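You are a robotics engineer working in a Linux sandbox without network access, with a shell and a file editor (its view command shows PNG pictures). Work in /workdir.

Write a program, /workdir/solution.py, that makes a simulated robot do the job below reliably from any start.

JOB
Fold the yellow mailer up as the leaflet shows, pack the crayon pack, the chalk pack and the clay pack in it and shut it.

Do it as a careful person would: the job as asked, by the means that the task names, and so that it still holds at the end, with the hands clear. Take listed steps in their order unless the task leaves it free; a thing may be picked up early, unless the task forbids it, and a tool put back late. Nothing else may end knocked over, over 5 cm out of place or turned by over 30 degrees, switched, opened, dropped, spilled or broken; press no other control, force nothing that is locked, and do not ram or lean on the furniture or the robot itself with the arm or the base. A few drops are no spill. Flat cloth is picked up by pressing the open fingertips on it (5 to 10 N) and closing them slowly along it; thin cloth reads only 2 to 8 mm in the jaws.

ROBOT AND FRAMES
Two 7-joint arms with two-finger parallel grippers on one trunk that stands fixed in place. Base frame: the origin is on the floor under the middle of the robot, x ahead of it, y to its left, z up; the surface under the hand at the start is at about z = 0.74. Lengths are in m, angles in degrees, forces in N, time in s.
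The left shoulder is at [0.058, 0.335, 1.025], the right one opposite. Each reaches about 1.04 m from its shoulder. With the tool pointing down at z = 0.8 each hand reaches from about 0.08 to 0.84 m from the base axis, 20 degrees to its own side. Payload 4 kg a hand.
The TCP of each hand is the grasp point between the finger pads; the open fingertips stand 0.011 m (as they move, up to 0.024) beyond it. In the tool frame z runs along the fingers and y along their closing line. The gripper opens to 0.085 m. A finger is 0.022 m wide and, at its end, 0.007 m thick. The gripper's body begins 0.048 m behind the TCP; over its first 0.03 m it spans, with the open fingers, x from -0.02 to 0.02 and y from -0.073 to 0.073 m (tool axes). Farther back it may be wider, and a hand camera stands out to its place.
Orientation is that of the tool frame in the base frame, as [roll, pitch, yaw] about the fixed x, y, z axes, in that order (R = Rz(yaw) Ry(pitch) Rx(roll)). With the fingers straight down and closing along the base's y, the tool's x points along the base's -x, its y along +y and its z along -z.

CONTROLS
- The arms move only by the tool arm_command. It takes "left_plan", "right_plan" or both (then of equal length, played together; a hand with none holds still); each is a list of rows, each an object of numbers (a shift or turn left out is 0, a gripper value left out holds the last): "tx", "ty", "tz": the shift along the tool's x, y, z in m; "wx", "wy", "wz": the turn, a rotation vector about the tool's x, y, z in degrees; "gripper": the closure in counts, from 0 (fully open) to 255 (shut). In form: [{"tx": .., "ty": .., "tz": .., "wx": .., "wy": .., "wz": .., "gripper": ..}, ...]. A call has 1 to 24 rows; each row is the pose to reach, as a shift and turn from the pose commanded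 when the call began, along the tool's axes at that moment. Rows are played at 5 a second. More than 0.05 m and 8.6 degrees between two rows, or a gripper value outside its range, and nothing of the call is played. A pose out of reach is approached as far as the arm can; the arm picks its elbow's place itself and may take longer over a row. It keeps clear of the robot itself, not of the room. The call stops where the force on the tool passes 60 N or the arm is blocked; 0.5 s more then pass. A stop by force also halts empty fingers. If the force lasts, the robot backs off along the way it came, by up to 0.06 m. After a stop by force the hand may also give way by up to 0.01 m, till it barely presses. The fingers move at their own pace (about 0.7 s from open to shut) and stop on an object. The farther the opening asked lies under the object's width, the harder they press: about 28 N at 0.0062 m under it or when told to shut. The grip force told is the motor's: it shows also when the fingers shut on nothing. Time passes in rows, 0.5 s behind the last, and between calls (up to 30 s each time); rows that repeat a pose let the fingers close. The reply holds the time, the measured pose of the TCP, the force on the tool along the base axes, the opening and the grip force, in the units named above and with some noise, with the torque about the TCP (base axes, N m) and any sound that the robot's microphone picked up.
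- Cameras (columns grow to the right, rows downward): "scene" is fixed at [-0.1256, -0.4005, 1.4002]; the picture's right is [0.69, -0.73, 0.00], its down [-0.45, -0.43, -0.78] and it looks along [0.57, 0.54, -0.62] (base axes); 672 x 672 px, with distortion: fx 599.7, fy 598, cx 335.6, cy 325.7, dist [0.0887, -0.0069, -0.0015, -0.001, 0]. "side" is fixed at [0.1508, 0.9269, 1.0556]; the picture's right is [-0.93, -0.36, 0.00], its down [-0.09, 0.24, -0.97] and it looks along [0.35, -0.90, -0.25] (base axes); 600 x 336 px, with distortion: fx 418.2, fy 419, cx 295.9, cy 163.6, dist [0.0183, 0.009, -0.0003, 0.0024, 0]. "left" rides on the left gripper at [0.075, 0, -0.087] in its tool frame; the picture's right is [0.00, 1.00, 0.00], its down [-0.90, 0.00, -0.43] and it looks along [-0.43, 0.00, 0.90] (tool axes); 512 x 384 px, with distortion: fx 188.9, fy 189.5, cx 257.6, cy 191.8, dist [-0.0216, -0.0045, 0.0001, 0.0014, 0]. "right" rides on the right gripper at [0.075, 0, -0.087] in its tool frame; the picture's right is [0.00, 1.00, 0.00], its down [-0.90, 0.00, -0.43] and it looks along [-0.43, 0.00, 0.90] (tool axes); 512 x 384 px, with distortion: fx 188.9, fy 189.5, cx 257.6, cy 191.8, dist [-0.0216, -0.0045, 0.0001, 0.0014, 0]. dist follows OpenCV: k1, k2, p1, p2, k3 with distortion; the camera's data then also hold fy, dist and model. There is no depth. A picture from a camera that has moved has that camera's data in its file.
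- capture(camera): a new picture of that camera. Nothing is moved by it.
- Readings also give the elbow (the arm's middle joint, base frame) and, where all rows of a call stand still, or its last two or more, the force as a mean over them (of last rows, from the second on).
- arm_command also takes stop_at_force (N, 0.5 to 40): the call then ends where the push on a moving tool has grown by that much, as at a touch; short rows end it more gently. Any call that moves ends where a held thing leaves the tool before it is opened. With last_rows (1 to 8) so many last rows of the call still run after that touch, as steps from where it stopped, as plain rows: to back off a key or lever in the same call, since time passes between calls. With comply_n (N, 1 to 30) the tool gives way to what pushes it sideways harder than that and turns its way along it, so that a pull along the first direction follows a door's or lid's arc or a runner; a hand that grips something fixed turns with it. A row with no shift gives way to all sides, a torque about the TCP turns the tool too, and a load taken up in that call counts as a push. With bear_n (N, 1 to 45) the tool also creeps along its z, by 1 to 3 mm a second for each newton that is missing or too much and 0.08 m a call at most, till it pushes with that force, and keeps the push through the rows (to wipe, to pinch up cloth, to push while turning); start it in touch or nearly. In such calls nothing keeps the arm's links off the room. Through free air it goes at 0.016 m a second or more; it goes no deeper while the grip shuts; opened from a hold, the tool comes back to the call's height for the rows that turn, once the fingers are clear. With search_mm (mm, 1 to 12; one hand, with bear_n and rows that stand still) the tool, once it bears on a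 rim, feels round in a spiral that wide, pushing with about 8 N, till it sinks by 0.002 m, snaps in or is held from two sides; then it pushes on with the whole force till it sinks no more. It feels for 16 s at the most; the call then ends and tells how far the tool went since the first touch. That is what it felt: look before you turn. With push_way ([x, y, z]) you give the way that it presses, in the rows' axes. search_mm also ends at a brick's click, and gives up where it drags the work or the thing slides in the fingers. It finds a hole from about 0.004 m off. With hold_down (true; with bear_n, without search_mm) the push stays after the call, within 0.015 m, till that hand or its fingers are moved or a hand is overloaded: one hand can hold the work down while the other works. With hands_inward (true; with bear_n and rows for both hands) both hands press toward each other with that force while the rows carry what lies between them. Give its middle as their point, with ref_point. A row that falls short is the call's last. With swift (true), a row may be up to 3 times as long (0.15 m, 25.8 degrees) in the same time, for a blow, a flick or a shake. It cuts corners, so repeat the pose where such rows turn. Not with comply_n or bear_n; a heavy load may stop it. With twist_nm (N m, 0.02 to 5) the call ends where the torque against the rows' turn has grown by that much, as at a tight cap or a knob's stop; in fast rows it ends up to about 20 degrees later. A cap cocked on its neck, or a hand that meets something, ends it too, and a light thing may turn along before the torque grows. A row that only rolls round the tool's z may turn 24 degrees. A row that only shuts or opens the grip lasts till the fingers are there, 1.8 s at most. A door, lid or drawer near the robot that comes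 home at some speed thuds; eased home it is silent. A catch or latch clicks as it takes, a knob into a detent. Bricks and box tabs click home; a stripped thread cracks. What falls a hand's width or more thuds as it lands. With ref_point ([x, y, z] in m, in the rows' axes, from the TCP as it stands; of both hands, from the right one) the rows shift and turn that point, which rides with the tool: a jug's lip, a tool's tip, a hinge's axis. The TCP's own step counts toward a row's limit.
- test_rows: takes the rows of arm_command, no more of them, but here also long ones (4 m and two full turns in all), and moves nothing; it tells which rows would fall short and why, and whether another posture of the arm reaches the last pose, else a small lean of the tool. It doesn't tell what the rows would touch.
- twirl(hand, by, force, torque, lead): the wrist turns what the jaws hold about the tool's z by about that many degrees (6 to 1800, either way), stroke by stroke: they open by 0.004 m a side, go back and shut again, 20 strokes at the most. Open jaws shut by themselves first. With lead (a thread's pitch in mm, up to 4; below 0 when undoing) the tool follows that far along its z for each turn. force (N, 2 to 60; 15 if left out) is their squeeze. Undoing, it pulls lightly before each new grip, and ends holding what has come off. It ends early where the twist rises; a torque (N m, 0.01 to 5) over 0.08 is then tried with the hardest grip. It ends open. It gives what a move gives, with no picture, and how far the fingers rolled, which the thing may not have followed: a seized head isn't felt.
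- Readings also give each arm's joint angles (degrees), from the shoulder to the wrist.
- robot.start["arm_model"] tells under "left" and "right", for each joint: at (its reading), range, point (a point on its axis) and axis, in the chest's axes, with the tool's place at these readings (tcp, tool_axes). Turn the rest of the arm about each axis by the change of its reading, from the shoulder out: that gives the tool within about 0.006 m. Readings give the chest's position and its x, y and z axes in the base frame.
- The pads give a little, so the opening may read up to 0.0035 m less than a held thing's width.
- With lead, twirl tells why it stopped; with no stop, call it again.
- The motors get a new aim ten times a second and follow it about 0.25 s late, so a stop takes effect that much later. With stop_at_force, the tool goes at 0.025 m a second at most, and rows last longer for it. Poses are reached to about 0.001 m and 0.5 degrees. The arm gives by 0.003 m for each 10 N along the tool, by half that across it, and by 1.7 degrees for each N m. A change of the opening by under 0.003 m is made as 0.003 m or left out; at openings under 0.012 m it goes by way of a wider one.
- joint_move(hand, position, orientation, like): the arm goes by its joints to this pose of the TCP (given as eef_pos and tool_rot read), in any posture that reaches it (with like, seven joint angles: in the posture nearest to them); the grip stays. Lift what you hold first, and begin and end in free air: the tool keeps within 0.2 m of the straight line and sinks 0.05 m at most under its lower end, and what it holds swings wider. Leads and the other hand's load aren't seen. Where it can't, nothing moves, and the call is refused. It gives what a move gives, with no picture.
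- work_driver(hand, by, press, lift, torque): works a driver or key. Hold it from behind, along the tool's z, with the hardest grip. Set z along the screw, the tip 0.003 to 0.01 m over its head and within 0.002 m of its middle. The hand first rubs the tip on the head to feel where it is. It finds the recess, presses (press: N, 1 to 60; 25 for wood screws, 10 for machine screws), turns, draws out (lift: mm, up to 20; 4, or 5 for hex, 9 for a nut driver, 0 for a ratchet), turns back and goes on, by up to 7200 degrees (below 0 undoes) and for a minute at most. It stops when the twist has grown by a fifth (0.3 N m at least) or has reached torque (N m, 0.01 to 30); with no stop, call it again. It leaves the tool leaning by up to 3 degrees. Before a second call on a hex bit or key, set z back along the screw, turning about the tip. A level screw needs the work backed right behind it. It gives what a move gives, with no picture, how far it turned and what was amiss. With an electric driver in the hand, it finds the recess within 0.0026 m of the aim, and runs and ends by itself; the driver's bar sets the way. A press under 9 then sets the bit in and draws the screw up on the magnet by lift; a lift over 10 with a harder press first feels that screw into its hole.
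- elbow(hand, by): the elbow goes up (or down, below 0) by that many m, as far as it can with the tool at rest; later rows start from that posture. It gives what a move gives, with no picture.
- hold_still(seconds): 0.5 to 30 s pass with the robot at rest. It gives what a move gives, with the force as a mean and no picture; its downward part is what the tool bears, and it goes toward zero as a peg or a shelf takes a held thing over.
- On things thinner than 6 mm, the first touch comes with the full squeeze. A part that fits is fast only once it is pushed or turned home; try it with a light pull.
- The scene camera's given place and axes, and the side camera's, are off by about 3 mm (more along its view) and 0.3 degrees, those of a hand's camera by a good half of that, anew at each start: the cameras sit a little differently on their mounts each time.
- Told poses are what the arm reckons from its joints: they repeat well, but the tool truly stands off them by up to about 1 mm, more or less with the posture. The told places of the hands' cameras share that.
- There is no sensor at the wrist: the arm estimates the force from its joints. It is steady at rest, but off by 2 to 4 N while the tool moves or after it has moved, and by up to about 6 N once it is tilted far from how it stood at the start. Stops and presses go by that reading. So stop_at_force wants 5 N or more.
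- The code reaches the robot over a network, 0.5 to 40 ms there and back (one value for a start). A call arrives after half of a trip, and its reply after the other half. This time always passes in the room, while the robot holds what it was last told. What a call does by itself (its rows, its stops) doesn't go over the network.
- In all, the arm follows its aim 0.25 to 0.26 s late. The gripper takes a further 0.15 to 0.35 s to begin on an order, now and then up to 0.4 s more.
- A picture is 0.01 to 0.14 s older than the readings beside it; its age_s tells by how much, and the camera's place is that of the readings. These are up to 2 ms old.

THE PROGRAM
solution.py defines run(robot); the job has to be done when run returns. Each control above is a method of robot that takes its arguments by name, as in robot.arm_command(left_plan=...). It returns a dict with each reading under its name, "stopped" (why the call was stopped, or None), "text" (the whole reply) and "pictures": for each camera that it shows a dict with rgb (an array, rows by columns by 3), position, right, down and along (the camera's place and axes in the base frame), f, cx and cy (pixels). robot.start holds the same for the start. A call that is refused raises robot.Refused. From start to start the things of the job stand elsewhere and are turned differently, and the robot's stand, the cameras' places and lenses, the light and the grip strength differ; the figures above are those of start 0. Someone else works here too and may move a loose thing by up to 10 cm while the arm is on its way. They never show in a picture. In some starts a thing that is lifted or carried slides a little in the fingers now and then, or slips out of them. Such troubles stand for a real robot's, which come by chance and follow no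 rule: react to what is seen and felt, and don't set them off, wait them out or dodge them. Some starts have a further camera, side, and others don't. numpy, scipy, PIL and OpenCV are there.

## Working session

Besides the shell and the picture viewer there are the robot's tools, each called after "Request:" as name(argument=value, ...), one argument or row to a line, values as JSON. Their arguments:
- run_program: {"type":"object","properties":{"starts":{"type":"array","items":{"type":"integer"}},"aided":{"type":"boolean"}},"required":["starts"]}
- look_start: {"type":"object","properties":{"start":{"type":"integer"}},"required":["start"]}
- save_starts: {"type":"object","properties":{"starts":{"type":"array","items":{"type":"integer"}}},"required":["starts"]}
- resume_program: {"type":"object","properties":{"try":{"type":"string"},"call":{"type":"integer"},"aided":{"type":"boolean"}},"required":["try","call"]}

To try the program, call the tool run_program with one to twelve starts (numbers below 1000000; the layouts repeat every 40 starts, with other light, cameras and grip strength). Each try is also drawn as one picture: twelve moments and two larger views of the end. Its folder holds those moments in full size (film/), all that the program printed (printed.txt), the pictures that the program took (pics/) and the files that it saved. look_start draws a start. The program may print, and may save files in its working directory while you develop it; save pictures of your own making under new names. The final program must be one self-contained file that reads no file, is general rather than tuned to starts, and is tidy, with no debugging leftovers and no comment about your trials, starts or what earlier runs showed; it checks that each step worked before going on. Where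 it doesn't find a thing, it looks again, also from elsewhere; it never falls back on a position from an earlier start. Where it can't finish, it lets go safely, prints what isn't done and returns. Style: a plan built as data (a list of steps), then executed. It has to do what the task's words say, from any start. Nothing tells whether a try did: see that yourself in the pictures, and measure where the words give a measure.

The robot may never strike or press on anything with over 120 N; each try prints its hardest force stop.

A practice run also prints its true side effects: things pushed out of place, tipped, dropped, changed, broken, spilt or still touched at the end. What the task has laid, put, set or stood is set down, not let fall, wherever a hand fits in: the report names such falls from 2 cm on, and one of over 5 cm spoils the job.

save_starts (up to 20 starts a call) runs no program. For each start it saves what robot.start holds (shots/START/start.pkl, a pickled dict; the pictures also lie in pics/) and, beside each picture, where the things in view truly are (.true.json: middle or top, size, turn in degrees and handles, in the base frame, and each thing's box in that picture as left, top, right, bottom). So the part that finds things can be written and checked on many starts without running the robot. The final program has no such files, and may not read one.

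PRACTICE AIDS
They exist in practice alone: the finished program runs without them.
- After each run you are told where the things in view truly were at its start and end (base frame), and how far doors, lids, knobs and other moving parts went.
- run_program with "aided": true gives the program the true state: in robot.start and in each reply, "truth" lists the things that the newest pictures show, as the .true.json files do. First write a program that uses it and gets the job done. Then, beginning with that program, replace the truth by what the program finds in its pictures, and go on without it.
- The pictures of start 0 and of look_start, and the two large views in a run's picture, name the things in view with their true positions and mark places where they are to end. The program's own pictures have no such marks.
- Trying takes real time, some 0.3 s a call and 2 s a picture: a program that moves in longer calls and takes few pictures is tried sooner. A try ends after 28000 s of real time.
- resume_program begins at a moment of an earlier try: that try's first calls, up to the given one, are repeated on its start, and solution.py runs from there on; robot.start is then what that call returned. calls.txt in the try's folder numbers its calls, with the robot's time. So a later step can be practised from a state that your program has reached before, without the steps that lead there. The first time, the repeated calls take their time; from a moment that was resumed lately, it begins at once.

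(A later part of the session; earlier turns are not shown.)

```bash
cd /workdir; cat src/10_base.py src/20_model.py src/40_arms.py
```

```text
"""Fold the yellow mailer as its leaflet shows, pack the three art packs in it and shut it.

Lengths are in mm, angles in degrees, forces in N. Most paths are written in the mailer's own
frame: its origin is on the table under the middle of the floor, u points to the robot's right,
v toward the lid and z up. A side is +1 (right) or -1 (left).

Card springs back, so each crease is bent well past the angle at which it has to rest.
"""
from collections import namedtuple
from itertools import product

import cv2
import numpy as np
from scipy.optimize import least_squares
from scipy.spatial.transform import Rotation

TABLE = 740.0
U, V, Z = np.eye(3)
HANDS = ("left", "right")
SIDE = {1: "right", -1: "left"}


class Trouble(Exception):
    """Something didn't go as planned; the step may be tried again."""


# ---------------------------------------------------------------- geometry

def vec(*values):
    return np.array(values, float)


def sin(degrees):
    return np.sin(np.radians(degrees))


def cos(degrees):
    return np.cos(np.radians(degrees))


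def turn(axis, degrees):
    """The rotation about a unit axis."""
    return cv2.Rodrigues(np.asarray(axis, float) * np.radians(degrees))[0]


def wrap(degrees, period=360):
    return (degrees + period / 2) % period - period / 2


def unit(vectors):
    return vectors / np.maximum(np.linalg.norm(vectors, axis=-1, keepdims=True), 1e-9)


def raised(out, angle):
    """The level direction out, raised by an angle."""
    return cos(angle) * out + sin(angle) * Z


def lean(u=0, v=0, spin=0):
    """Tool axes with the fingers down and the wrist leaning toward +u and +v. Without spin the jaws
    close along u and the camera is on the robot's side."""
    return turn(V, u) @ turn(U, -v) @ turn(Z, spin) @ np.column_stack([-V, -U, -Z])


def lead(axes, way):
    """The corner of the shut fingertips that leads along a way, from their middle."""
    shares = way @ axes[:, :2]
    return axes[:, :2] @ (np.where(np.abs(shares) > 1e-3, np.sign(shares), 0) * (11, 7))


def thickness(axes, way):
    """How far the shut fingers, which widen behind their tips, stand out along a way."""
    corners = np.array([(x, s * y, z) for x in (-11, 11) for s in (-1, 1) for y, z in ((7, 0), (12, -6))])
    return (corners @ axes.T @ way).max()


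def give(axes, force):
    """How much farther the arm has to aim in order to push with a force."""
    return axes @ ((0.72, 0.72, 0.31) * (force @ axes))


def finger_length(opening):
    """How far the fingertips stand beyond the TCP."""
    return np.sqrt(57.5 ** 2 - (opening / 2 - 5.7) ** 2) - 33.2


Pose = namedtuple("Pose", "place axes opening")


class Frame:
    """A frame on the table: where its origin lies and how its u axis is turned."""

    def __init__(self, x, y, yaw):
        self.x, self.y, self.yaw = x, y, yaw
        self.origin, self.axes = vec(x, y, TABLE), turn(Z, yaw)

    def to_base(self, points):
        return self.origin + np.asarray(points, float) @ self.axes.T

    def to_local(self, points):
        return (np.asarray(points, float) - self.origin) @ self.axes

    def tip(self, point, axes, opening=0.0, width=None):
        """The pose with the middle of the fingertips at a point. width is that of a thing which keeps
        the jaws from reaching their opening."""
        back = finger_length(opening if width is None else width) * axes[:, 2]
        return Pose(self.to_base(np.asarray(point, float) - back), self.axes @ axes, opening)

    def low(self, point, axes, opening=0.0, width=None):
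        """The same, with the fingertips' lowest corner at the point's height."""
        return self.tip(np.asarray(point, float) - lead(axes, -Z)[2] * Z, axes, opening, width)


# ---------------------------------------------------------------- the mailer

HALF_CARD = 1.4
Panel = namedtuple("Panel", "parent hinge out outline")


def cut_blank():
    """The panels of the flat blank, parents first. Each folds up about the line through hinge
    that runs across out."""
    def mirrored(half):
        return half + [(-u, v) for u, v in reversed(half)]

    panels = {
        "floor": Panel(None, (0, 0), (0, 1), mirrored([(93.4, -49), (93.4, 49)])),
        "front wall": Panel("floor", (0, -49), (0, -1), mirrored([(90, -49), (90, -107.5), (11, -107.5), (5, -99)])),
        "back wall": Panel("floor", (0, 49), (0, 1), mirrored([(90, 49), (90, 108)])),
        "lid": Panel("back wall", (0, 108), (0, 1), mirrored([(82, 108), (82, 202.5)])),
        "tuck flap": Panel("lid", (0, 202.5), (0, 1),
                           mirrored([(77.5, 202.5), (77.5, 236), (75, 246), (68, 253.5), (58, 256.5)]))}
    ear = [(90, 52), (131, 52), (135.5, 56), (135.5, 90), (110, 105.5), (90, 106)]
    wing = [(82, 111), (95, 114), (107, 122), (117, 132), (133, 151), (133, 179), (82, 197)]
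    for s, side in SIDE.items():
        for name, parent, outline in (
                ("front ear", "front wall", [(u, -v) for u, v in ear]),
                ("back ear", "back wall", ear),
                ("lid wing", "lid", wing),
                ("outer wall", "floor", [(93.4, -50.5), (152.5, -50.5), (152.5, 50.5), (93.4, 50.5)]),
                ("wall top", f"{side} outer wall", [(152.5, -46.5), (159.2, -46.5), (159.2, 46.5), (152.5, 46.5)]),
                ("inner wall", f"{side} wall top", [(159.2, -46.5), (216.7, -43.3), (216.7, 43.3), (159.2, 46.5)])):
            panels[f"{side} {name}"] = Panel(parent, (s * outline[0][0], 0), (s, 0), [(s * u, v) for u, v in outline])
    return panels


PANELS = cut_blank()
NAMES = list(PANELS)
CORNER = vec(-230, -120)


def draw_blank():
    """Which panel covers each square millimetre of the flat blank; -1 where there is none."""
    drawing = np.full((390, 460), -1, np.int32)
    for k, panel in enumerate(PANELS.values()):
        cv2.fillPoly(drawing, [np.round(panel.outline - CORNER).astype(np.int32)], k)
    return drawing


def sample_outlines(spacing=4.0):
    """Points along all panel outlines: panel number, place, outward direction, and whether the
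    card is cut there rather than creased."""
    samples = []
    for k, panel in enumerate(PANELS.values()):
        outline = np.array(panel.outline, np.float32)
        sense = np.sign(cv2.contourArea(outline, True))
        for a, b in zip(outline, np.roll(outline, -1, axis=0)):
            out = sense * unit(vec(b[1] - a[1], a[0] - b[0]))
            count = int(np.linalg.norm(b - a) / spacing)
            for point in a + (b - a) * ((np.arange(count) + 0.5) / max(count, 1))[:, None]:
                u, v = np.round(point + 1.6 * out - CORNER).astype(int)
                beyond = DRAWING[v, u]
                creased = beyond >= 0 and (PANELS[NAMES[beyond]].parent == NAMES[k] or panel.parent == NAMES[beyond])
                samples.append((k, (*point, 0), (*out, 0), not creased))
    return [np.array(column) for column in zip(*samples)]


DRAWING = draw_blank()
EDGE_PANEL, EDGE_POINT, EDGE_OUT, EDGE_CUT = sample_outlines()


class Mailer:
    """A state of the mailer: x, y, yaw, then the angle of each panel's crease (0 is flat)."""

    def __init__(self, state):
        self.state = np.array(state, float)
        self.frame = Frame(*self.state[:3])
        self.fold = dict(zip(NAMES[1:], self.state[3:]))
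        places = {"floor": (self.frame.axes, self.frame.to_base(HALF_CARD * Z))}
        for name, angle in self.fold.items():
            panel = PANELS[name]
            axes, origin = places[panel.parent]
            hinge, bend = vec(*panel.hinge, 0), turn((panel.out[1], -panel.out[0], 0), angle)
            places[name] = (axes @ bend, origin + axes @ (hinge - bend @ hinge))
        self.axes, self.origins = (np.array(column) for column in zip(*places.values()))

    def changed(self, folds):
        return Mailer([*self.state[:3], *{**self.fold, **folds}.values()])

    def moved(self, x, y, yaw):
        return Mailer([x, y, yaw, *self.state[3:]])

    def carry(self, panel, directions):
        """Directions in the flat blank, as their panels now carry them in the base frame."""
        return np.einsum("...ij,...j->...i", self.axes[panel], directions)

    def place(self, panel, points):
        return self.origins[panel] + self.carry(panel, points)

    def outlines(self):
        return [self.place(k, np.pad(np.array(panel.outline, float), ((0, 0), (0, 1))))
                for k, panel in enumerate(PANELS.values())]

    def meets(self, eye, points):
        """For each panel and each line of sight, the share of the way from eye to the point at which
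        the line meets that panel; infinite where it passes by."""
        start = np.einsum("kij,ki->kj", self.axes, eye - self.origins)[:, None]
        way = (points - eye) @ self.axes
        share = -start[..., 2] / np.where(np.abs(way[..., 2]) < 1e-6, 1e-6, way[..., 2])
        spot = np.clip(start[..., :2] + share[..., None] * way[..., :2] - CORNER + 0.5, 0, (459, 389)).astype(int)
        inside = DRAWING[spot[..., 1], spot[..., 0]] == np.arange(len(NAMES))[:, None]
        return np.where(inside & (share > 0), share, np.inf)


# ---------------------------------------------------------------- the arms

FULL_OPENING = 85.2
ROWS_A_CALL = 20


class Arms:
    """Moves the hands through poses in the base frame, and keeps what they were last told and what they read."""

    def __init__(self, robot):
        self.robot, self.reading, self.clicks = robot, dict(robot.start), 0
        self.aim = {hand: self.measured(hand) for hand in HANDS}

    def call(self, control, **arguments):
        try:
            reply = getattr(self.robot, control)(**arguments)
        except self.robot.Refused as refusal:
            raise Trouble(f"{control} was refused: {refusal}") from None
        self.reading.update(reply)
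        self.clicks += "click" in reply["text"]
        return reply

    def measured(self, hand):
        axes = Rotation.from_euler("xyz", self.reading[f"{hand}_tool_rot"], degrees=True).as_matrix()
        return Pose(1000 * np.array(self.reading[f"{hand}_eef_pos"], float), axes, self.opening(hand))

    def opening(self, hand):
        return 1000 * self.reading[f"{hand}_opening"]

    def fingertips(self, hand):
        pose = self.measured(hand)
        return pose.place + finger_length(0) * pose.axes[:, 2]

    def force(self, hand):
        return np.array(self.reading[f"{hand}_ft_force"], float)

    def unload(self):
        """After a stop both hands are told to stay where they are."""
        self.aim = {hand: self.measured(hand)._replace(opening=aim.opening) for hand, aim in self.aim.items()}

    def take_posture(self, hand, place, joints):
        self.call("joint_move", hand=hand, position=[x / 1000 for x in place], orientation=[180, 0, 180], like=joints)
        self.unload()

    def move(self, hand, *way, step=40):
        self.move_both({hand: way}, step)

    def move_both(self, ways, step=40):
        """Lead each hand through its way in rows of at most step. The hands pass their poses together."""
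        paths = {hand: [self.aim[hand]] for hand in ways}
        for k in range(max(map(len, ways.values()))):
            legs = {hand: (paths[hand][-1], way[min(k, len(way) - 1)]) for hand, way in ways.items()}
            turns = {hand: Rotation.from_matrix(a.axes.T @ b.axes).as_rotvec() for hand, (a, b) in legs.items()}
            length = max(max(np.linalg.norm(b.place - a.place) / step, np.degrees(np.linalg.norm(turns[hand])) / 8)
                         for hand, (a, b) in legs.items())
            for share in np.linspace(0, 1, max(1, int(np.ceil(length - 1e-6))) + 1)[1:]:
                for hand, (a, b) in legs.items():
                    axes = a.axes @ Rotation.from_rotvec(share * turns[hand]).as_matrix()
                    paths[hand].append(Pose(a.place + share * (b.place - a.place), axes, b.opening))
        self.play({hand: path[1:] for hand, path in paths.items()})

    def row(self, hand, pose):
        aim = self.aim[hand]
        shift = (pose.place - aim.place) @ aim.axes / 1000
        twist = Rotation.from_matrix(aim.axes.T @ pose.axes).as_rotvec(degrees=True)
        closure = np.clip(255 * (1 - pose.opening / FULL_OPENING), 0, 255)
        return dict(zip(("tx", "ty", "tz", "wx", "wy", "wz", "gripper"), map(float, (*shift, *twist, closure))))

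    def play(self, paths):
        while any(paths.values()):
            parts = {hand: path[:ROWS_A_CALL] for hand, path in paths.items()}
            reply = self.call("arm_command", **{f"{hand}_plan": [self.row(hand, pose) for pose in part]
                                                for hand, part in parts.items()})
            stopped, aims = reply["stopped"], dict(self.aim)
            if stopped:
                self.unload()
                if "held thing" not in stopped:
                    raise Trouble(stopped)
                # Card that slides out from between the jaws stops a call, too; both hands go on.
                done = int(stopped.split("row ")[1].split()[0]) - 1
                left = len(max(paths.values(), key=len)) - done
                paths = {hand: paths[hand][done:] if hand in paths else [aims[hand]] * left for hand in HANDS}
                continue
            for hand, part in parts.items():
                self.aim[hand] = part[-1]
                short = np.linalg.norm(self.measured(hand).place - part[-1].place)
                if short > (3 if "out of reach" in reply["text"] else 15) + 0.8 * np.linalg.norm(self.force(hand)):
                    self.unload()
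                    raise Trouble(f"the {hand} hand can't reach its place")
            paths = {hand: path[ROWS_A_CALL:] for hand, path in paths.items()}
```

```bash
cd /workdir; cat src/50_cell.py src/60_flat.py
```

```text
# ---------------------------------------------------------------- the work place

UPRIGHT = lean()
WORK_YAW = -95.0


class Cell(Arms):
    """The robot, with what it knows of the table and the mailer."""

    def __init__(self, robot):
        super().__init__(robot)
        self.mounts = {hand: np.zeros(6) for hand in HANDS}
        self.mailer, self.table, self.pictures, self.attempt = None, None, [], 0

    @property
    def box(self):
        return self.mailer.frame

    @property
    def fold(self):
        return self.mailer.fold

    def felt(self, hand):
        """The force on a hand, along the mailer's axes."""
        return self.force(hand) @ self.box.axes

    def capture(self, hand):
        return Picture(hand, self.call("capture", camera=hand)["pictures"][hand], self.mounts[hand])

    def hover(self, frame, v, z, spin=0):
        """Both hands side by side over a frame, above all that can stand there."""
        self.move_both({hand: [frame.tip([s * 150, v, z], lean(spin=-s * spin))] for s, hand in SIDE.items()})

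    def park(self, shift=0):
        flat = self.fold["back wall"] < 45
        self.hover(Frame(self.box.x, self.box.y, WORK_YAW), (70 if flat else -25) + shift, 260 if flat else 290)

    def look(self, likely):
        """Measure the mailer anew; likely names the creases that may have changed, and their likely angles."""
        self.mailer = self.mailer.changed(likely)
        for shift in (0, -60, 40):
            self.park(shift)
            self.pictures = [self.capture(hand) for hand in HANDS]
            mailer, quality = track(self.mailer, self.pictures, likely)
            if quality > 0.55:
                self.mailer = mailer
                return
        raise Trouble("the mailer can't be made out")

    def inside(self, point):
        u, v, _ = self.box.to_local(point)
        return abs(u) < 86 and abs(v) < 48

    def base_at(self, point):
        """How far over the table a pack lies at a point: in the mailer, on the tray or on the table itself."""
        return 2 * HALF_CARD if self.inside(point) else 5.0 if self.table.gap(point[None])[0] < 0 else 0.0

    def find(self, name, pictures):
        return find_pack(name, pictures, self.base_at)

    def hold(self, hand, spot, axes, force, above, brace=0 * Z):
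        """Press the card on the table with shut fingertips. Returns the way back up."""
        box, push, point = self.box, brace - force * Z, vec(*spot, 3.5)
        self.move(hand, box.low([*spot, above], axes), box.low(point + 4 * Z, axes))
        unloaded, deeper = self.felt(hand), give(axes, push)
        self.move(hand, box.low(point, axes), *[box.low(point + deeper, axes)] * 2, step=8)
        missing = push + self.felt(hand) - unloaded
        if np.linalg.norm(missing) > 5:
            self.move(hand, *[box.low(point + deeper + give(axes, missing), axes)] * 2)
        if self.felt(hand)[2] - unloaded[2] < force / 2 or self.fingertips(hand)[2] > TABLE + 14:
            raise Trouble(f"the {hand} hand doesn't hold the card down")
        return [box.low(point, axes), box.low(point + 8 * Z, axes)]

    def hold_floor(self, s, worker, v=-8, tilt=11):
        """The hand on side s goes to the pose worker while the other holds the mailer's floor down.
        Returns the holder's way out."""
        box, axes = self.box, lean(-6 * s, -tilt)
        above = box.low([-28 * s, v - 24, 130], axes)
        self.move_both({SIDE[-s]: [above], SIDE[s]: [worker]})
        return self.hold(SIDE[-s], (-28 * s, v), axes, 42, 60) + [above]

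    def let_go(self):
        """Take both hands out of the work, whatever they were doing."""
        for stage in range(3):
            try:
                self.unload()
                ways = {}
                for hand, aim in self.aim.items():
                    opening = self.opening(hand)
                    if stage == 0:
                        ways[hand] = [aim._replace(opening=min(opening + 12, FULL_OPENING) * (opening > 1.5))] * 4
                    else:
                        place = aim.place - (40 * aim.axes[:, 2] if stage == 1 else (aim.place[2] - TABLE - 290) * Z)
                        ways[hand] = [aim._replace(place=place)] * 2
                self.move_both(ways, step=20)
            except Trouble as trouble:
                print("While letting go:", trouble)
        self.unload()


# ---------------------------------------------------------------- finding and placing the blank

def take_posture(cell):
    """Elbows up and out: the posture from which all later paths can be reached."""
    cell.take_posture("left", (480, 300, 1030), [-24, 30, -58, 85, 25, 80, 147])
    cell.take_posture("right", (480, -200, 1030), [-16, 28, -50, 80, 21, 82, 146])


def survey(cell):
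    """Find the flat blank, correct the cameras' mounts on it by looking from two sides, and map the table."""
    slack = np.pad(vec(10, 10, 5), (0, len(NAMES) - 1))
    pictures = []
    for x, y in ((450, 180), (380, 180), (480, 330), (480, 0)):
        cell.hover(Frame(x, y, -90), 0, 270)
        pictures += [cell.capture(hand) for hand in HANDS]
        guess = search_pose(Mailer([x - 40, y, -90, *slack[3:]]), pictures[-2:], 280, 180)
        blank, quality = fit(guess, pictures[-2:], slack)
        if quality > 0.6:
            break
    else:
        raise Trouble("no flat yellow blank is to be seen")
    over = Frame(blank.frame.x, blank.frame.y, WORK_YAW)
    for spin in (0, 179):
        cell.hover(over, 80, 260, spin)
        pictures += [cell.capture(hand) for hand in HANDS]
    cell.hover(over, 80, 260)
    blank, quality = fit(blank, pictures, slack, mount_slack=2.0)
    if quality < 0.8:
        raise Trouble("the pictures of the blank don't agree")
    cell.mailer, cell.table = blank, TableMap(pictures)
    cell.mounts = {picture.hand: picture.mount for picture in pictures}


SIDE_ROOM = [(s * u, v, 0) for s in SIDE for u, v in ((222, -50), (222, 50), (262, -30), (262, 20), (140, 100))]
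FLAT_ROOM = SIDE_ROOM + [(-65, 260, 0), (65, 260, 0), (-138, 185, 0), (138, 185, 0)]
TUCK_ROOM = FLAT_ROOM + [(-30, 290, 0), (5, 290, 0)]
Berth = namedtuple("Berth", "room front best")
# room: points that must be free; front: the least way from the floor's middle to the table's edge;
# best: where both arms reach best.
FOR_LIFTING = Berth(TUCK_ROOM, 90, (385, 215))
FOR_WALLS = Berth(FLAT_ROOM, 131, (385, 215))
FOR_SIDES = Berth(SIDE_ROOM, 70, (430, 215))
FOR_PACKING = Berth([(s * 190, v, 0) for s in SIDE for v in (-60, 60, 150)], 70, (430, 215))


def berth_cost(cell, berth, places, yaw, spare):
    points = Frame(0, 0, yaw).to_base(berth.room)[:, :2] + places[:, None]
    lack = np.maximum(spare - cell.table.gap(points), 0).max(1)
    lack += np.maximum(cell.table.edge + berth.front + spare - places[:, 0], 0)
    return lack + 0.02 * np.linalg.norm(places - berth.best, axis=1)


def best_place(cell, berth):
    places = np.mgrid[300:600:2, 150:400:2].reshape(2, -1).T
    return places[berth_cost(cell, berth, places, WORK_YAW, spare=8).argmin()]


def lies_in(cell, berth):
    box, goal = cell.box, best_place(cell, berth)
    here, there = (berth_cost(cell, berth, np.array([place]), yaw, spare=0)[0]
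                   for place, yaw in (((box.x, box.y), box.yaw), (goal, WORK_YAW)))
    return here < there + 2 and np.hypot(box.x - goal[0], box.y - goal[1]) < 20 and abs(wrap(box.yaw - WORK_YAW)) < 2.5


def drag(cell, berth):
    """Press on the card with both hands and slide it to its berth. The card lags behind the fingers,
    so they go a little farther."""
    if cell.fold["back wall"] < 45:
        grips = {"left": ((-60, 170), UPRIGHT), "right": ((125, 0), UPRIGHT)}
    elif cell.fold["left outer wall"] < 10 and cell.fold["right outer wall"] < 10:
        grips = {hand: ((s * 130, -12), lean(s * 18, -3)) for s, hand in SIDE.items()}
    else:
        return shift_box(cell, berth)

    def at(frame, z):
        return {hand: frame.low([*spot, z], axes) for hand, (spot, axes) in grips.items()}

    def lead_hands(*stations, step=40):
        cell.move_both({hand: [station[hand] for station in stations] for hand in HANDS}, step)

    start = cell.mailer.state[:3]
    way = np.append(best_place(cell, berth) - start[:2], wrap(WORK_YAW - start[2]))
    shares = np.linspace(0, 1, int(max(np.linalg.norm(way[:2]) / 10, abs(way[2]) / 3.3)) + 3)
    frames = [Frame(*start + share * way * (1.15, 1.15, 1.2)) for share in shares]
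    lead_hands(at(frames[0], 130), at(frames[0], 10))
    lead_hands(at(frames[0], -1.6), step=6)
    lead_hands(*[at(frame, -1.6) for frame in frames[1:]])
    lead_hands(at(frames[-1], 10), step=8)
    lead_hands(at(frames[-1], 130))
    cell.mailer = cell.mailer.moved(*start + way)


def shift_box(cell, berth):
    raise Trouble("the box can't be dragged")


# ---------------------------------------------------------------- creasing flat flaps

def lift_edge(cell, hand, hinge, out, length, spot, holder_axes, push, angle):
    """No finger fits under a flat flap. So one hand holds the card down at spot, while the other pushes
    on the flap's cut edge and takes it up by friction, till the crease keeps a bend."""
    box, holder, hinge = cell.box, "left" if hand == "right" else "right", vec(*hinge, 0)
    half = 11 if out[1] else 7

    def edge_at(point):
        return box.tip(point + half * out, UPRIGHT)

    def pressure(bend):
        return (cell.felt(hand) - unloaded) @ raised(out, bend)

    edge, above = hinge + length * out, box.low([*spot, 60], holder_axes)
    cell.move_both({hand: [edge_at(edge + 8 * out + 60 * Z)], holder: [above]})
    cell.move(hand, edge_at(edge + 8 * out + 10 * Z))
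    release = cell.hold(holder, spot, holder_axes, min(48, 2.1 * push), 10)
    unloaded, held = cell.felt(hand), cell.aim[holder]
    braced = held._replace(place=held.place + box.axes @ give(holder_axes, 0.45 * push * out))
    cell.move(hand, edge_at(edge + 8 * out - 1.5 * Z), edge_at(edge - 2 * Z), step=6)
    aim = edge + give(UPRIGHT, -push * out) - (3 + 6 * max(0, out[1])) * Z
    cell.move_both({hand: [edge_at(aim)], holder: [braced]}, step=4)
    cell.move(hand, edge_at(aim))
    bend, kept = 0, True
    for _ in range(12):
        stride, more = min(6 if bend < 16 else 12, angle - bend), np.clip(0.6 * (push - pressure(bend)), -4, 4)
        way = []
        for to in np.linspace(bend, bend + stride, int(np.ceil(stride / 3)) + 1)[1:]:
            swing = raised(out, to) - raised(out, bend)
            way.append(aim + length * swing + give(UPRIGHT, -push * swing - more * raised(out, to)))
        cell.move(hand, *map(edge_at, way))
        aim, edge = way[-1], box.to_local(cell.fingertips(hand)) - half * out
        bend = max(0, np.degrees(np.arctan2(edge[2], (edge - hinge) @ out)))
        kept = pressure(bend) > push / 3
        if bend > angle - 3 or not kept:
            break
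    cell.move_both({hand: [edge_at(edge)], holder: [held]}, step=6)
    beyond = hinge + (length + 14) * out
    cell.move(hand, edge_at(edge + 8 * out - 3 * Z), edge_at(beyond + (edge[2] + (-6 if kept else 2)) * Z),
              edge_at(beyond + 70 * Z), step=20)
    cell.move(holder, *release, above)


def lift_side(cell, s):
    lift_edge(cell, SIDE[s], (s * 156, 0), s * U, 60.7, (s * 132, 0), lean(-s * 30), 16 + 2 * cell.attempt, 48)


def lift_tuck(cell):
    lift_edge(cell, "left", (-12, 202.5), V, 54, (10, 180), lean(38), 24 + 2 * cell.attempt, 46)


def lift_front(cell):
    lift_edge(cell, "right", (24, -49), -V, 58.5, (20, 2), lean(-24, 28), 26 + 1.5 * cell.attempt, 42)


# ---------------------------------------------------------------- front wall, back wall and ears

def fold_front(cell):
    """Slip under the creased front wall, raise it and push it far over the floor."""
    box, holder_axes, axes = cell.box, lean(-22, 28), lean(20, -8)

    def at(angle, radius, dz=0):
        return box.tip(vec(40, -49, HALF_CARD + dz) + radius * raised(-V, angle) - lead(axes, V - 0.5 * Z), axes)

    cell.move_both({"left": [box.low([12, 2, 60], holder_axes)], "right": [box.low([40, -135, 70], axes)]})
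    release = cell.hold("left", (12, 2), holder_axes, 40, 10, brace=-4 * V)
    cell.move("right", at(17, 72, -13))
    cell.move("right", at(17, 62, -13), at(17, 52, -13), at(24, 52, -14), at(31, 52, -15), at(40, 53, -16),
              at(50, 53, -16), at(60, 54, -15), at(70, 54, -13), at(80, 55, -11), step=10)
    cell.move("right", *[at(angle, 47) for angle in (90, 100, 110, 120, 130, 140, 148, 155, 160, 160)])
    cell.move("right", *[at(angle, 47) for angle in range(150, 55, -10)], at(60, 70, 30))
    cell.move("left", *release, box.low([12, 2, 90], holder_axes))


def fold_back(cell):
    """Raise back wall, lid and tuck flap as one lever by the flap's edge, in two strokes, so that the
    lid's crease isn't bent; then push the wall itself far over the floor."""
    box, holder_axes, tilted = cell.box, lean(35), lean(0, 18)

    def at(angle, radius, dz=0, dv=0, axes=UPRIGHT):
        return box.tip(vec(55, 49 + dv, dz) + radius * raised(V, angle) - 11 * axes[:, 0], axes)

    cell.move_both({"left": [box.tip([-60, 200, 200], UPRIGHT)], "right": [box.low([138, 2, 40], holder_axes)]})
    release = cell.hold("right", (138, 2), holder_axes, 35, 40)
    cell.move("left", at(4.5, 216, 100), at(4.5, 216, 10))
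    cell.move("left", at(4.5, 214, -15), at(4.5, 202, -15), *[at(a, 201, -15) for a in (8, 12, 16, 20)], step=8)
    cell.move("left", *[at(a, 201, -15) for a in range(24, 57, 4)])
    cell.move("left", *[at(a, 201, -15) for a in range(50, 25, -6)], at(22, 215, -15), at(22, 228, -15))
    cell.move("left", at(21, 215, -68, 8.5), at(21, 201, -68, 8.5), step=15)
    cell.move("left", *[at(a, 201, -68 + (a - 21) * 0.08, 8.5) for a in np.linspace(21, 85, 15)[1:]])
    cell.move("left", *[at(a, 138) for a in range(85, 128, 7)])
    cell.move("left", at(126, 110), at(126, 80, axes=tilted), at(126, 52, axes=tilted), step=15)
    cell.move("left", *[at(a, 52, axes=tilted) for a in (138, 138, 147, 147, 153, 153, 153)], step=5)
    cell.move("left", *[at(a, 52, axes=tilted) for a in range(145, 119, -8)], at(110, 70, axes=tilted),
              *[at(a, 105, axes=tilted) for a in range(100, 59, -8)], step=20)
    cell.move("right", *release, box.low([170, 0, 120], UPRIGHT))
    cell.move("left", box.low([0, 150, 270], UPRIGHT))


def fold_ear(cell, s, wall):
    """Sweep an ear round its hinge till it nearly meets its wall."""
    box, hand, back = cell.box, SIDE[s], wall == "back"
    out, upright = (V if back else -V), cell.fold[f"{wall} wall"]
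    hinge, inward = s * 90 * U + 49 * out + HALF_CARD * Z + 15 * raised(out, upright), raised(out, upright + 90)
    # How the wrist leans outward and back as the ear's angle grows.
    angles, outward, backward = zip(*([(0, 50, 12), (35, 48, 2), (70, 38, -12), (110, 30, -16), (170, 26, -18)]
                                      if back else [(0, 28, -15), (90, 28, -5), (170, 26, 0)]))

    def at(angle, radius=36, dz=0, deeper=0):
        along, push = s * cos(angle) * U + sin(angle) * inward, -s * sin(angle) * U + cos(angle) * inward
        spin = np.interp(angle, [35, 110], [12, 0]) if back and s < 0 else 0
        axes = lean(s * np.interp(angle, angles, outward), np.interp(angle, angles, backward), spin)
        point = hinge + radius * along - push * (thickness(axes, push) + HALF_CARD - deeper)
        return box.tip([*point[:2], np.interp(angle, [0, 90, 180], [16, 19, 16]) + dz], axes)

    release = cell.hold_floor(s, box.low([s * 170, -70, 130], lean(s * 25)), v=0, tilt=10)
    if back:
        cell.move(hand, at(-10, 80, 90, -12), at(-10, 70, 15, -14), at(-10, 38, 0, -14))
    else:
        cell.move(hand, at(-10, 35, 90, -48), at(-10, 35, 0, -44), at(-10, 35, 0, -12))
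    cell.move(hand, *[at(a, deeper=np.interp(a, [0, 120, 180], [0, 2, 4])) for a in [*range(-10, 181, 10), 180, 180]])
    cell.move(hand, *[at(a) for a in range(165, 69, -15)], at(70, 40, 10, -4), at(70, 70, 90, -4))
    cell.move(SIDE[-s], *release)
```

```bash
cd /workdir; cat dev/s.py | head -110; cat dev/lib.py
```

```text
def front_wall(b,L):
    Rh=lean(-22,28); U=40; R=lean(20,-8)
    b.go2([L.low([12,2,60],Rh,255)],[L.low([U,-135,70],R,255)])
    hold(b,L,'left',12,2,Rh,40,z0=10,pre=(0,-4))
    def at(th,r,dz=0): return nose(L,arc([U,-49,1.4],-V_,th,r)+dz*Z_,R,V_-0.5*Z_)
    b.go('right',at(17,72,-13))
    b.go('right',*[at(t,r,dz) for t,r,dz in ((17,62,-13),(17,52,-13),(24,52,-14),(31,52,-15),(40,53,-16),(50,53,-16),(60,54,-15),(70,54,-13),(80,55,-11))],step=0.01); brief(b,L,'right','80'); b.angles()
    b.go('right',*[at(t,47) for t in (90,100,110,120,130,140,148,155,160,160)]); brief(b,L,'right',160); b.angles()
    b.go('right',*[at(t,47) for t in range(150,55,-10)],at(60,70,30)); b.angles('released')
    b.go('left',*b.back['left'],L.low([12,2,90],Rh))
    b.go2([L.low([-40,120,120],lean())],[L.low([130,-90,130],lean(20,0)),L.low([160,0,130],lean(35,0))])
def back_wall(b,L):
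    Rh=lean(35,0); Rv=lean(); U=55; d=A([0,-1,0])
    b.go('right',L.low([138,2,40],Rh)); hold(b,L,'right',138,2,Rh,35); b.cap('left'); b.angles(); L=where(b)
    def at(th,r,dz=0,dv=0,R=Rv): t=np.radians(th); return corner(L,[U,49+r*np.cos(t)+dv,r*np.sin(t)+dz],R,d)
    b.go('left',at(4.5,216,100),at(4.5,216,10)); b.go('left',at(4.5,214,-15),at(4.5,202,-15),*[at(t,201,-15) for t in (8,12,16,20)],step=0.008); brief(b,L,'left','20'); b.angles()
    b.go('left',*[at(t,201,-15) for t in np.arange(24,57,4)]); brief(b,L,'left','56'); b.angles(); snap(b)
    b.go('left',*[at(t,201,-15) for t in np.arange(50,25,-6)],at(22,215,-15),at(22,228,-15)); b.angles('released')
    b.go('left',at(21,215,-68,8.5),at(21,201,-68,8.5),step=0.015);
    b.go('left',*[at(t,201,-68+(t-21)*0.08,8.5) for t in np.linspace(21,85,15)[1:]]); brief(b,L,'left',85); b.angles(); snap(b)
    b.go('left',*[at(t,138) for t in range(85,128,7)]); b.angles()
    Rb=lean(0,18); b.go('left',at(126,110),at(126,80,R=Rb),at(126,52,R=Rb),step=0.015); brief(b,L,'left','in'); b.angles(); snap(b)
    for t in (138,147,153):
        b.go('left',*[at(t,52,R=Rb)]*2,step=0.005); brief(b,L,'left',t); b.angles()
    snap(b)
    b.go('left',*[at(t,52,R=Rb) for t in range(145,119,-8)],at(110,70,R=Rb),*[at(t,105,R=Rb) for t in range(100,59,-8)],step=0.02); b.angles('released'); snap(b)
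    b.go2([L.low([0,150,250],Rv),L.low([-160,-40,250],Rv)],b.back['right']+[L.low([170,0,120],Rv)])

TIP=A([(x,y,z) for x in (-11,11) for y,z in ((-7,0),(7,0),(-12,-6),(12,-6))],float)
def reach(R,d): return (TIP@R.T@d).max()
def ear(b,L,h,s,f,wall):
    """s: +1 right, f: +1 back"""
    w=arc([0,0,0],f*V_,wall,1); n=arc([0,0,0],f*V_,wall+90,1); H=A([s*90,f*49,1.4])
    leans=[(0,50,12),(35,48,2),(70,38,-12),(110,30,-16),(170,26,-18)] if f>0 else [(0,28,-15),(90,28,-5),(170,26,0)]
    def at(th,r=36,dz=0,more=0):
        t=np.radians(th); e=s*np.cos(t)*U_+np.sin(t)*n; d=-s*np.sin(t)*U_+np.cos(t)*n
        a,lu,lv=A(leans).T; R=lean(s*np.interp(th,a,lu),np.interp(th,a,lv),np.interp(th,[35,110],[12,0])*(s<0<f))
        p=H+15*w+r*e-d*(reach(R,d)+1.4-more); p[2]=np.interp(th,[0,90,180],[16,19,16])+dz
        return L.tip(p,R,255)
    if f>0: b.go(h,at(-10,80,90,-12),at(-10,70,15,-14),at(-10,38,0,-14),step=0.04)
    else: b.go(h,at(-10,35,90,-48),at(-10,35,0,-44),at(-10,35,0,-12),step=0.04)
    snap(b,'',views=((-90+s*70,20),))
    for a,c in ((-20,60),(60,130),(130,180)):
        b.go(h,*[at(t,more=np.interp(t,[0,120,180],[0,2,4])) for t in np.arange(a+10,c+1,10)]); brief(b,L,h,c); b.angles(); snap(b,c,views=((-90+s*40,45),))
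    b.go(h,*[at(t) for t in range(165,69,-15)],at(70,40,10,-4),at(70,70,90,-4)); b.angles('released')
def ears(b,L,first=0):
    T=lambda k: b.T['yellow mailer '+k]['now']
    for s,h,o in ((1,'right','left'),(-1,'left','right'))[first:]:
        Rh=lean(-s*6,-10); u=-s*28; L=where(b)
        b.go2(*[[L.low([u,-20,130],Rh,255)],[L.low([s*170,-70,130],lean(s*25,0),255)]][::s])
        hold(b,L,o,u,0,Rh,42,z0=60)
        ear(b,where(b),h,s,-1,T('front wall')); ear(b,where(b),h,s,1,T('back wall'))
        b.go(o,*b.back[o],L.low([u,-20,130],Rh))
def park(b,L): b.go2([L.low([-160,-40,250],lean(),255)],[L.low([160,-40,250],lean(),255)])
def drag(b,L,x,y,yaw,spots,force=14,R=lean()):
    yaw0=np.degrees(np.arctan2(L.B[1,0],L.B[0,0])); o=A([x,y,0.74]); o=L.o+1.15*(o-L.o); yaw=yaw0+1.2*(yaw-yaw0)
    def both(M,z): return [[M.low([*p,z],R,255)] for p in spots]
    b.go2(*both(L,120)); b.go2(*both(L,10)); b.go2(*both(L,2.8-force*.31),step=0.006); brief(b,L,'left','drag'); brief(b,L,'right','drag')
    n=int(max(np.linalg.norm(o-L.o)/0.012,abs(yaw-yaw0)/4))+2; P=[[],[]]
    for k in range(1,n+1):
        M=Loc(L.o+(o-L.o)*k/n,rot(Z_,yaw0+(yaw-yaw0)*k/n))
        for q,w in zip(P,both(M,2.8-force*.31)): q+=w
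    b.go2(*P); brief(b,M,'left','dragged'); brief(b,M,'right','dragged'); b.angles()
    b.go2(*both(M,10),step=0.008); b.go2(*both(M,120))
def see(b):
    for c in CAMS: b.cap(c)
    b.angles('see'); return where(b)
def lifts(b):
    for s,h,o in ((1,'right','left'),(-1,'left','right')):
        L=see(b); edge_lift(b,L,h,o,[s*156,0,0],s*U_,60.7,(s*132,0),lean(-s*30,0),16,48)
    L=see(b); edge_lift(b,L,'left','right',[-12,202.5,0],V_,54,(10,180),lean(38,0),24,46)
    front_lift(b)
def front_lift(b):
    L=see(b); b.go2([L.low([-100,100,120],lean())],[L.low([120,-40,120],lean())])
    for N in (26,28,30):
        if edge_lift(b,see(b),'right','left',[24,-49,0],-V_,58.5,(20,2),lean(-24,28),N,42): break
def grip(w): return float(np.clip(255*(1-w/85.2),0,255))
def floor_hold(b,L,s,force=42):
    """the hand that is not on side s holds the floor"""
    o='left' if s>0 else 'right'; Rh=lean(-s*6,-11); u=-s*28
    b.go2(*[[L.low([u,-35,130],Rh,255)],[L.low([s*190,-50,150],lean(s*20,0),255)]][::s])
    hold(b,L,o,u,-8,Rh,force,z0=60)
    return lambda: b.go(o,*b.back[o],L.low([u,-35,130],Rh))
def walls_up(b,L,s,h):
    R=lean(s*20,0)
    b.go(h,L.tip([s*100,-120,110],R),L.tip([s*68,-115,38],R)); b.go(h,L.tip([s*68,-57,38],R),step=0.015); b.angles('front in')
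    b.go(h,L.tip([s*68,-78,38],R),step=0.004); b.go(h,L.tip([s*68,-90,100],R),L.tip([s*190,-50,170],R)); b.angles('front')
    b.go(h,L.tip([s*215,60,170],R),L.tip([s*205,160,130],R),L.tip([s*122,160,98],R))
    b.go(h,L.tip([s*122,100,98],R),L.tip([s*122,55,108],R),step=0.02); b.angles('back in'); snap(b,'',views=((-20,20),))
    b.go(h,L.tip([s*122,100,104],R),step=0.008); b.go(h,L.tip([s*215,100,140],R),L.tip([s*215,0,150],R)); b.angles('back')
def state(b,tag,r=None,side='right'):
    T=lambda k: b.T.get('yellow mailer '+k,{}).get('now')
    print('   ',tag,[T(k) for k in (side+' outer wall',side+' wall top',side+' inner wall','front wall','back wall')],[round(b.last[h+'_opening']*1000,1) for h in ('left','right')],[b.last[h+'_gripper_force'] for h in ('left','right')],*(told(r) if r else ()))
def pinch(b,L,s,o,wall,aim=86):
    """hand o takes both ears on side -s by their tips and draws them down"""
    R=lean(0,-10); u=-s*90; z0=21
    def at(z,g=None): return L.tip([u,0.5,z],R,g)
    b.go(o,at(100,grip(22)),at(65)); b.go(o,at(z0),step=0.02); r=b.go(o,*[at(z0,254)]*7); b.cap('scene'); state(b,'pinched',r)
    want=tipat(b,L,o)[2]-(aim-wall)/1.15; z=z0-4
    for k in range(8):
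        left=tipat(b,L,o)[2]-want
        if left<0.8 or b.force(o)[2]>48: break
        z-=min(5,max(1.5,left)); r=b.go(o,at(z),step=0.002); brief(b,L,o,round(z,1)); b.cap('scene'); state(b,'',r)
    def free():
        q=tipat(b,L,o)[2]; b.go(o,at(q-1),step=0.004); b.go(o,*[at(q-1,grip(20))]*5); b.go(o,at(70),at(110))
    return free
def roll(b,L,s,h,v=-12):
    side='right' if s>0 else 'left'
    def pose(u,z,lam=32): return L.tip([s*u,v,z],lean(s*lam,-6),255)
    def at(th,al,r,lam=32):
import time, json, pickle
import numpy as np, cv2
from scipy.spatial.transform import Rotation as Rot, Slerp
from PIL import Image
np.set_printoptions(precision=4, suppress=True, linewidth=200)
A=np.array
def unit(v): v=A(v,float); return v/np.linalg.norm(v)
def rot(axis,deg): return Rot.from_rotvec(unit(axis)*np.radians(deg)).as_matrix()
def frame(z,x):
    z=unit(z); x=A(x,float); x=unit(x-z*(x@z)); return np.stack([x,np.cross(z,x),z],1)
DOWN=np.diag([-1.,1,-1])
class Bot:
    def __init__(s,robot):
        s.r=robot; s.last=robot.start; s.cmd={}; s.T={}; s.n=0; s.shown={}; s.clicks=0
        for h in ('left','right'): s.sync(h)
        s.absorb(robot.start)
    def absorb(s,rep):
        s.last={**s.last,**rep}
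        tr=rep.get('truth')
        if tr:
            for t in (tr['things'] if isinstance(tr,dict) else tr): s.T[t['name']]=t
            s.fresh=[t['name'] for t in (tr['things'] if isinstance(tr,dict) else tr)]
        return rep
    def meas(s,h): return A(s.last[h+'_eef_pos'],float),Rot.from_euler('xyz',s.last[h+'_tool_rot'],degrees=True).as_matrix()
    def force(s,h): return A(s.last[h+'_ft_force'],float)
    def sync(s,h): s.cmd[h]=s.meas(h)
    def rows(s,h,poses):
        p0,R0=s.cmd[h]; out=[]
        for p,R,g in poses:
            t=R0.T@(p-p0); w=np.degrees(Rot.from_matrix(R0.T@R).as_rotvec())
            row=dict(tx=t[0],ty=t[1],tz=t[2],wx=w[0],wy=w[1],wz=w[2]); row={k:float(v) for k,v in row.items()}
            if g is not None: row['gripper']=float(g)
            out.append(row)
        return out
    def play(s,plans,**kw):
        n=max(len(v) for v in plans.values())
        plans={h:v+[v[-1]]*(n-len(v)) for h,v in plans.items()}
        for i in range(0,n,20):
            part={h:v[i:i+20] for h,v in plans.items()}
            rep=s.absorb(s.r.arm_command(**{h+'_plan':s.rows(h,v) for h,v in part.items()},**kw))
            s.clicks+='click' in rep['text']
            for h,v in part.items(): s.cmd[h]=v[-1][:2]
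            for h in part:
                if np.linalg.norm(s.meas(h)[0]-s.cmd[h][0])>0.015+0.0008*np.linalg.norm(s.force(h)) and not rep['stopped']:
                    raise RuntimeError('short '+h+' '+' | '.join(l for l in rep['text'].split('\n') if not l.startswith(('left_e','right_e','chest','left_ft','right_ft'))))
            if rep['stopped']:
                print('STOP',rep['stopped'][:70]); was=dict(s.cmd)
                for h in was: s.sync(h)
                if 'held thing' in rep['stopped']:
                    k=i+int(rep['stopped'].split('row ')[1].split()[0])-1
                    return s.play({h:plans[h][k:] if h in plans else [(*was[h],None)] for h in was},**kw)
                break
        return rep
    def dense(s,h,way,step=0.04,turn=8.):
        p0,R0=s.cmd[h]; out=[]
        for w in way:
            p,R=A(w[0],float),w[1]; g=w[2] if len(w)>2 else None
            rv=Rot.from_matrix(R0.T@R).as_rotvec()
            n=max(1,int(np.ceil(max(np.linalg.norm(p-p0)/step,np.degrees(np.linalg.norm(rv))/turn)-1e-6)))
            for k in range(1,n+1): out.append((p0+(p-p0)*k/n,R0@Rot.from_rotvec(rv*k/n).as_matrix(),g))
            p0,R0=p,R
        return out
    def go(s,h,*way,step=0.04,turn=8.,**kw): return s.play({h:s.dense(h,way,step,turn)},**kw)
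    def go2(s,L,R,step=0.04,turn=8.,**kw): return s.play({'left':s.dense('left',L,step,turn),'right':s.dense('right',R,step,turn)},**kw)
    def cap(s,c):
        return s.absorb(s.r.capture(camera=c))['pictures'][c]
    def show(s,tag,h=None):
        for k in ([h] if h else ['left','right']):
            p,R=s.meas(k); print(f"[{s.last['time']:.1f}] {tag} {k}: p",p,'err',(p-s.cmd[k][0])*1000,'F',s.force(k),'open',s.last[k+'_opening'],'q',s.last[k+'_joint angles'])
    def angles(s,tag="",skip=getattr(np,"SKIP",())):
        m=s.T['yellow mailer']
        print(f"[{s.last['time']:.1f}] {tag}",m['centre'],m['yaw'],m['tilt'],{k[14:]:t['now'] for k,t in s.T.items() if 'now' in t and k in s.fresh and abs(t['now']-s.shown.get(k,0))>1.5}); s.shown.update({k:t['now'] for k,t in s.T.items() if 'now' in t and k in s.fresh and abs(t['now']-s.shown.get(k,0))>1.5})
    def box(s):
        m=s.T['yellow mailer']; return A([m['centre'][0],m['centre'][1],0.74]),rot([0,0,1],m['yaw'])
def support(R,d,half=(11,7)):
    """offset (mm) from the tip's middle to the tip's farthest point along d"""
    d=A(d,float); o=np.zeros(3)
    for k in (0,1):
        c=R[:,k]@d
        if abs(c)>1e-3: o+=np.sign(c)*half[k]*R[:,k]
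    return o
class Loc:
    def __init__(s,o,B): s.o=o; s.B=B
    def tip(s,p,R,g=None,reach=24): return (s.o+s.B@(A(p,float)-R[:,2]*reach)/1000,s.B@R,g)
    def low(s,p,R,g=None):
        p=A(p,float); return s.tip(p-[0,0,support(R,[0,0,-1])[2]],R,g)
def lean(u=0,v=0,spin=0):
    """local tool frame: wrist leans toward +u by u deg and toward +v by v deg; spin 0: camera toward -v; spin 90: camera toward +u"""
    return rot([0,1,0],u)@rot([1,0,0],-v)@rot([0,0,1],spin)@frame([0,0,-1],[0,-1,0])
def brief(b,L,h,tag):
    p,R=b.meas(h); t=L.B.T@(p+R[:,2]*0.024-L.o)*1000
    print(f"[{b.last['time']:.1f}] {tag} {h[0]} tip",t.round(1),'err',(L.B.T@(p-b.cmd[h][0])*1000).round(1),'F',(L.B.T@b.force(h)).round(1))
def where(b):
    """box frame from the truth, refined over the pivots that are fixed to the floor"""
    m=b.T['yellow mailer']; P=[[0,0]]; Q=[m['centre'][:2]]
    K={'back wall':(0,49),'front wall':(0,-49),'right outer wall':(93.4,0),'left outer wall':(-93.4,0)}
    for k,p in K.items():
        if 'yellow mailer '+k in b.fresh: P.append(p); Q.append(b.T['yellow mailer '+k]['pivot'][:2])
    P=A(P)/1000; Q=A(Q); B=rot([0,0,1],m['yaw'])
    c=(Q-P@B[:2,:2].T).mean(0)
    return Loc(A([c[0],c[1],0.74]),B)
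def press(b,L,h,u,v,R,force=35,z0=40):
    b.go(h,L.low([u,v,z0],R,255),L.low([u,v,10],R))
    b.go(h,*[L.low([u,v,2.7-force/3.1],R)]*2,step=0.005); brief(b,L,h,'hold')
def corner(L,p,R,d,g=None):
    """pose with the tip's edge that faces d at p"""
    return L.tip(A(p,float)-11*np.sign(R[:,0]@d)*R[:,0],R,g)
def give(R,F): return R@(A([.72,.72,.31])*(R.T@A(F,float)))
def hold(b,L,h,u,v,R,force=40,z0=40,pre=(0,0)):
    """press on the card at (u,v) with a straight-down force"""
    want=A([pre[0],pre[1],-force],float); p=A([u,v,3.5])
    b.go(h,L.low([u,v,z0],R,255),L.low(p+[0,0,4],R))
    f0=L.B.T@b.force(h); off=give(R,want)
    b.go(h,L.low(p,R),L.low(p+off,R),L.low(p+off,R),step=0.008)
    miss=want+(L.B.T@b.force(h)-f0)
    if np.linalg.norm(miss)>5: off=off+give(R,miss); b.go(h,*[L.low(p+off,R)]*2)
    brief(b,L,h,'hold'); b.back=getattr(b,'back',{}); b.back[h]=[L.low(p,R),L.low(p+[0,0,8],R)]
def snap(b,tag='',**k):
    if hasattr(type(b.r),'snap'): b.r.snap(tag,**k)
U_,V_,Z_=np.eye(3)
def nose(L,p,R,d,g=None):
    """pose with the corner of the shut fingertips that leads along d at p"""
    return L.tip(A(p,float)-support(R,d),R,g)
def tipat(b,L,h):
    p,R=b.meas(h); return L.B.T@(p+R[:,2]*0.024-L.o)*1000
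def arc(hinge,out,th,r):
    t=np.radians(th); return A(hinge,float)+r*(np.cos(t)*A(out,float)+np.sin(t)*Z_)
def edge_lift(b,L,h,o,hinge,out,r,spot,Rh,N=22,to=42):
    """hand o holds the card down at spot; hand h lifts a flat flap by friction on its edge; True if the finger kept it"""
    out=A(out,float); R=lean(); half=11 if out[1] else 7; H=A(hinge,float)
    def e(th): return arc([0,0,0],out,th,1)
    def tip(p): return L.tip(p+half*out,R,255)
    def both(a,c,**k): return b.go2(*((a,c) if h=='left' else (c,a)),**k)
    p=H+r*out
    both([tip(p+8*out+60*Z_)],[L.low([*spot,60],Rh,255)])
    b.go(h,tip(p+8*out+10*Z_)); hold(b,L,o,*spot,Rh,min(48,2.1*N),z0=10); f0=L.B.T@b.force(h); held=b.cmd[o]
    brace=(held[0]+L.B@give(Rh,0.45*N*out)/1000,held[1])
    def felt(th): return (L.B.T@b.force(h)-f0)@e(th)
    down=(3+6*max(0,out[1]))*Z_
    b.go(h,tip(p+8*out-1.5*Z_),tip(p-2*Z_),step=0.006)
    p=p+give(R,-N*out)-down
    b.play({h:b.dense(h,[tip(p)],0.004),o:b.dense(o,[brace],0.004*0.45)}); b.go(h,tip(p)); brief(b,L,h,f'edge N {felt(0):.1f}')
    th=0; kept=True
    while th<to-3 and kept:
        step=min(6 if th<16 else 12,to-th); fix=np.clip(0.6*(N-felt(th)),-4,4)
        way=[p+r*(e(t)-e(th))+give(R,-N*(e(t)-e(th))-fix*e(t)) for t in np.linspace(th,th+step,int(np.ceil(step/3))+1)[1:]]
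        b.go(h,*map(tip,way)); p=way[-1]; q=tipat(b,L,h)-half*out-H; th=max(0,np.degrees(np.arctan2(q[2],q@out)))
        kept=felt(th)>N/3; print(f"   th {th:.1f} r {np.linalg.norm(q):.1f} N {felt(th):.1f} T {-felt(th+90):.1f}",{k[14:]:t['now'] for k,t in b.T.items() if abs(t.get('now',0))>0.5 and k in b.fresh})
    q=H+q
    b.play({h:b.dense(h,[tip(q)],0.006),o:b.dense(o,[held],0.003)})
    b.go(h,tip(q+8*out-3*Z_),tip(H+(r+14)*out+(q[2]-6)*Z_+8*Z_*(not kept)),tip(H+(r+14)*out+70*Z_),step=0.02); b.go(o,*b.back[o],L.low([*spot,60],Rh)); b.angles('released')
    return kept
```

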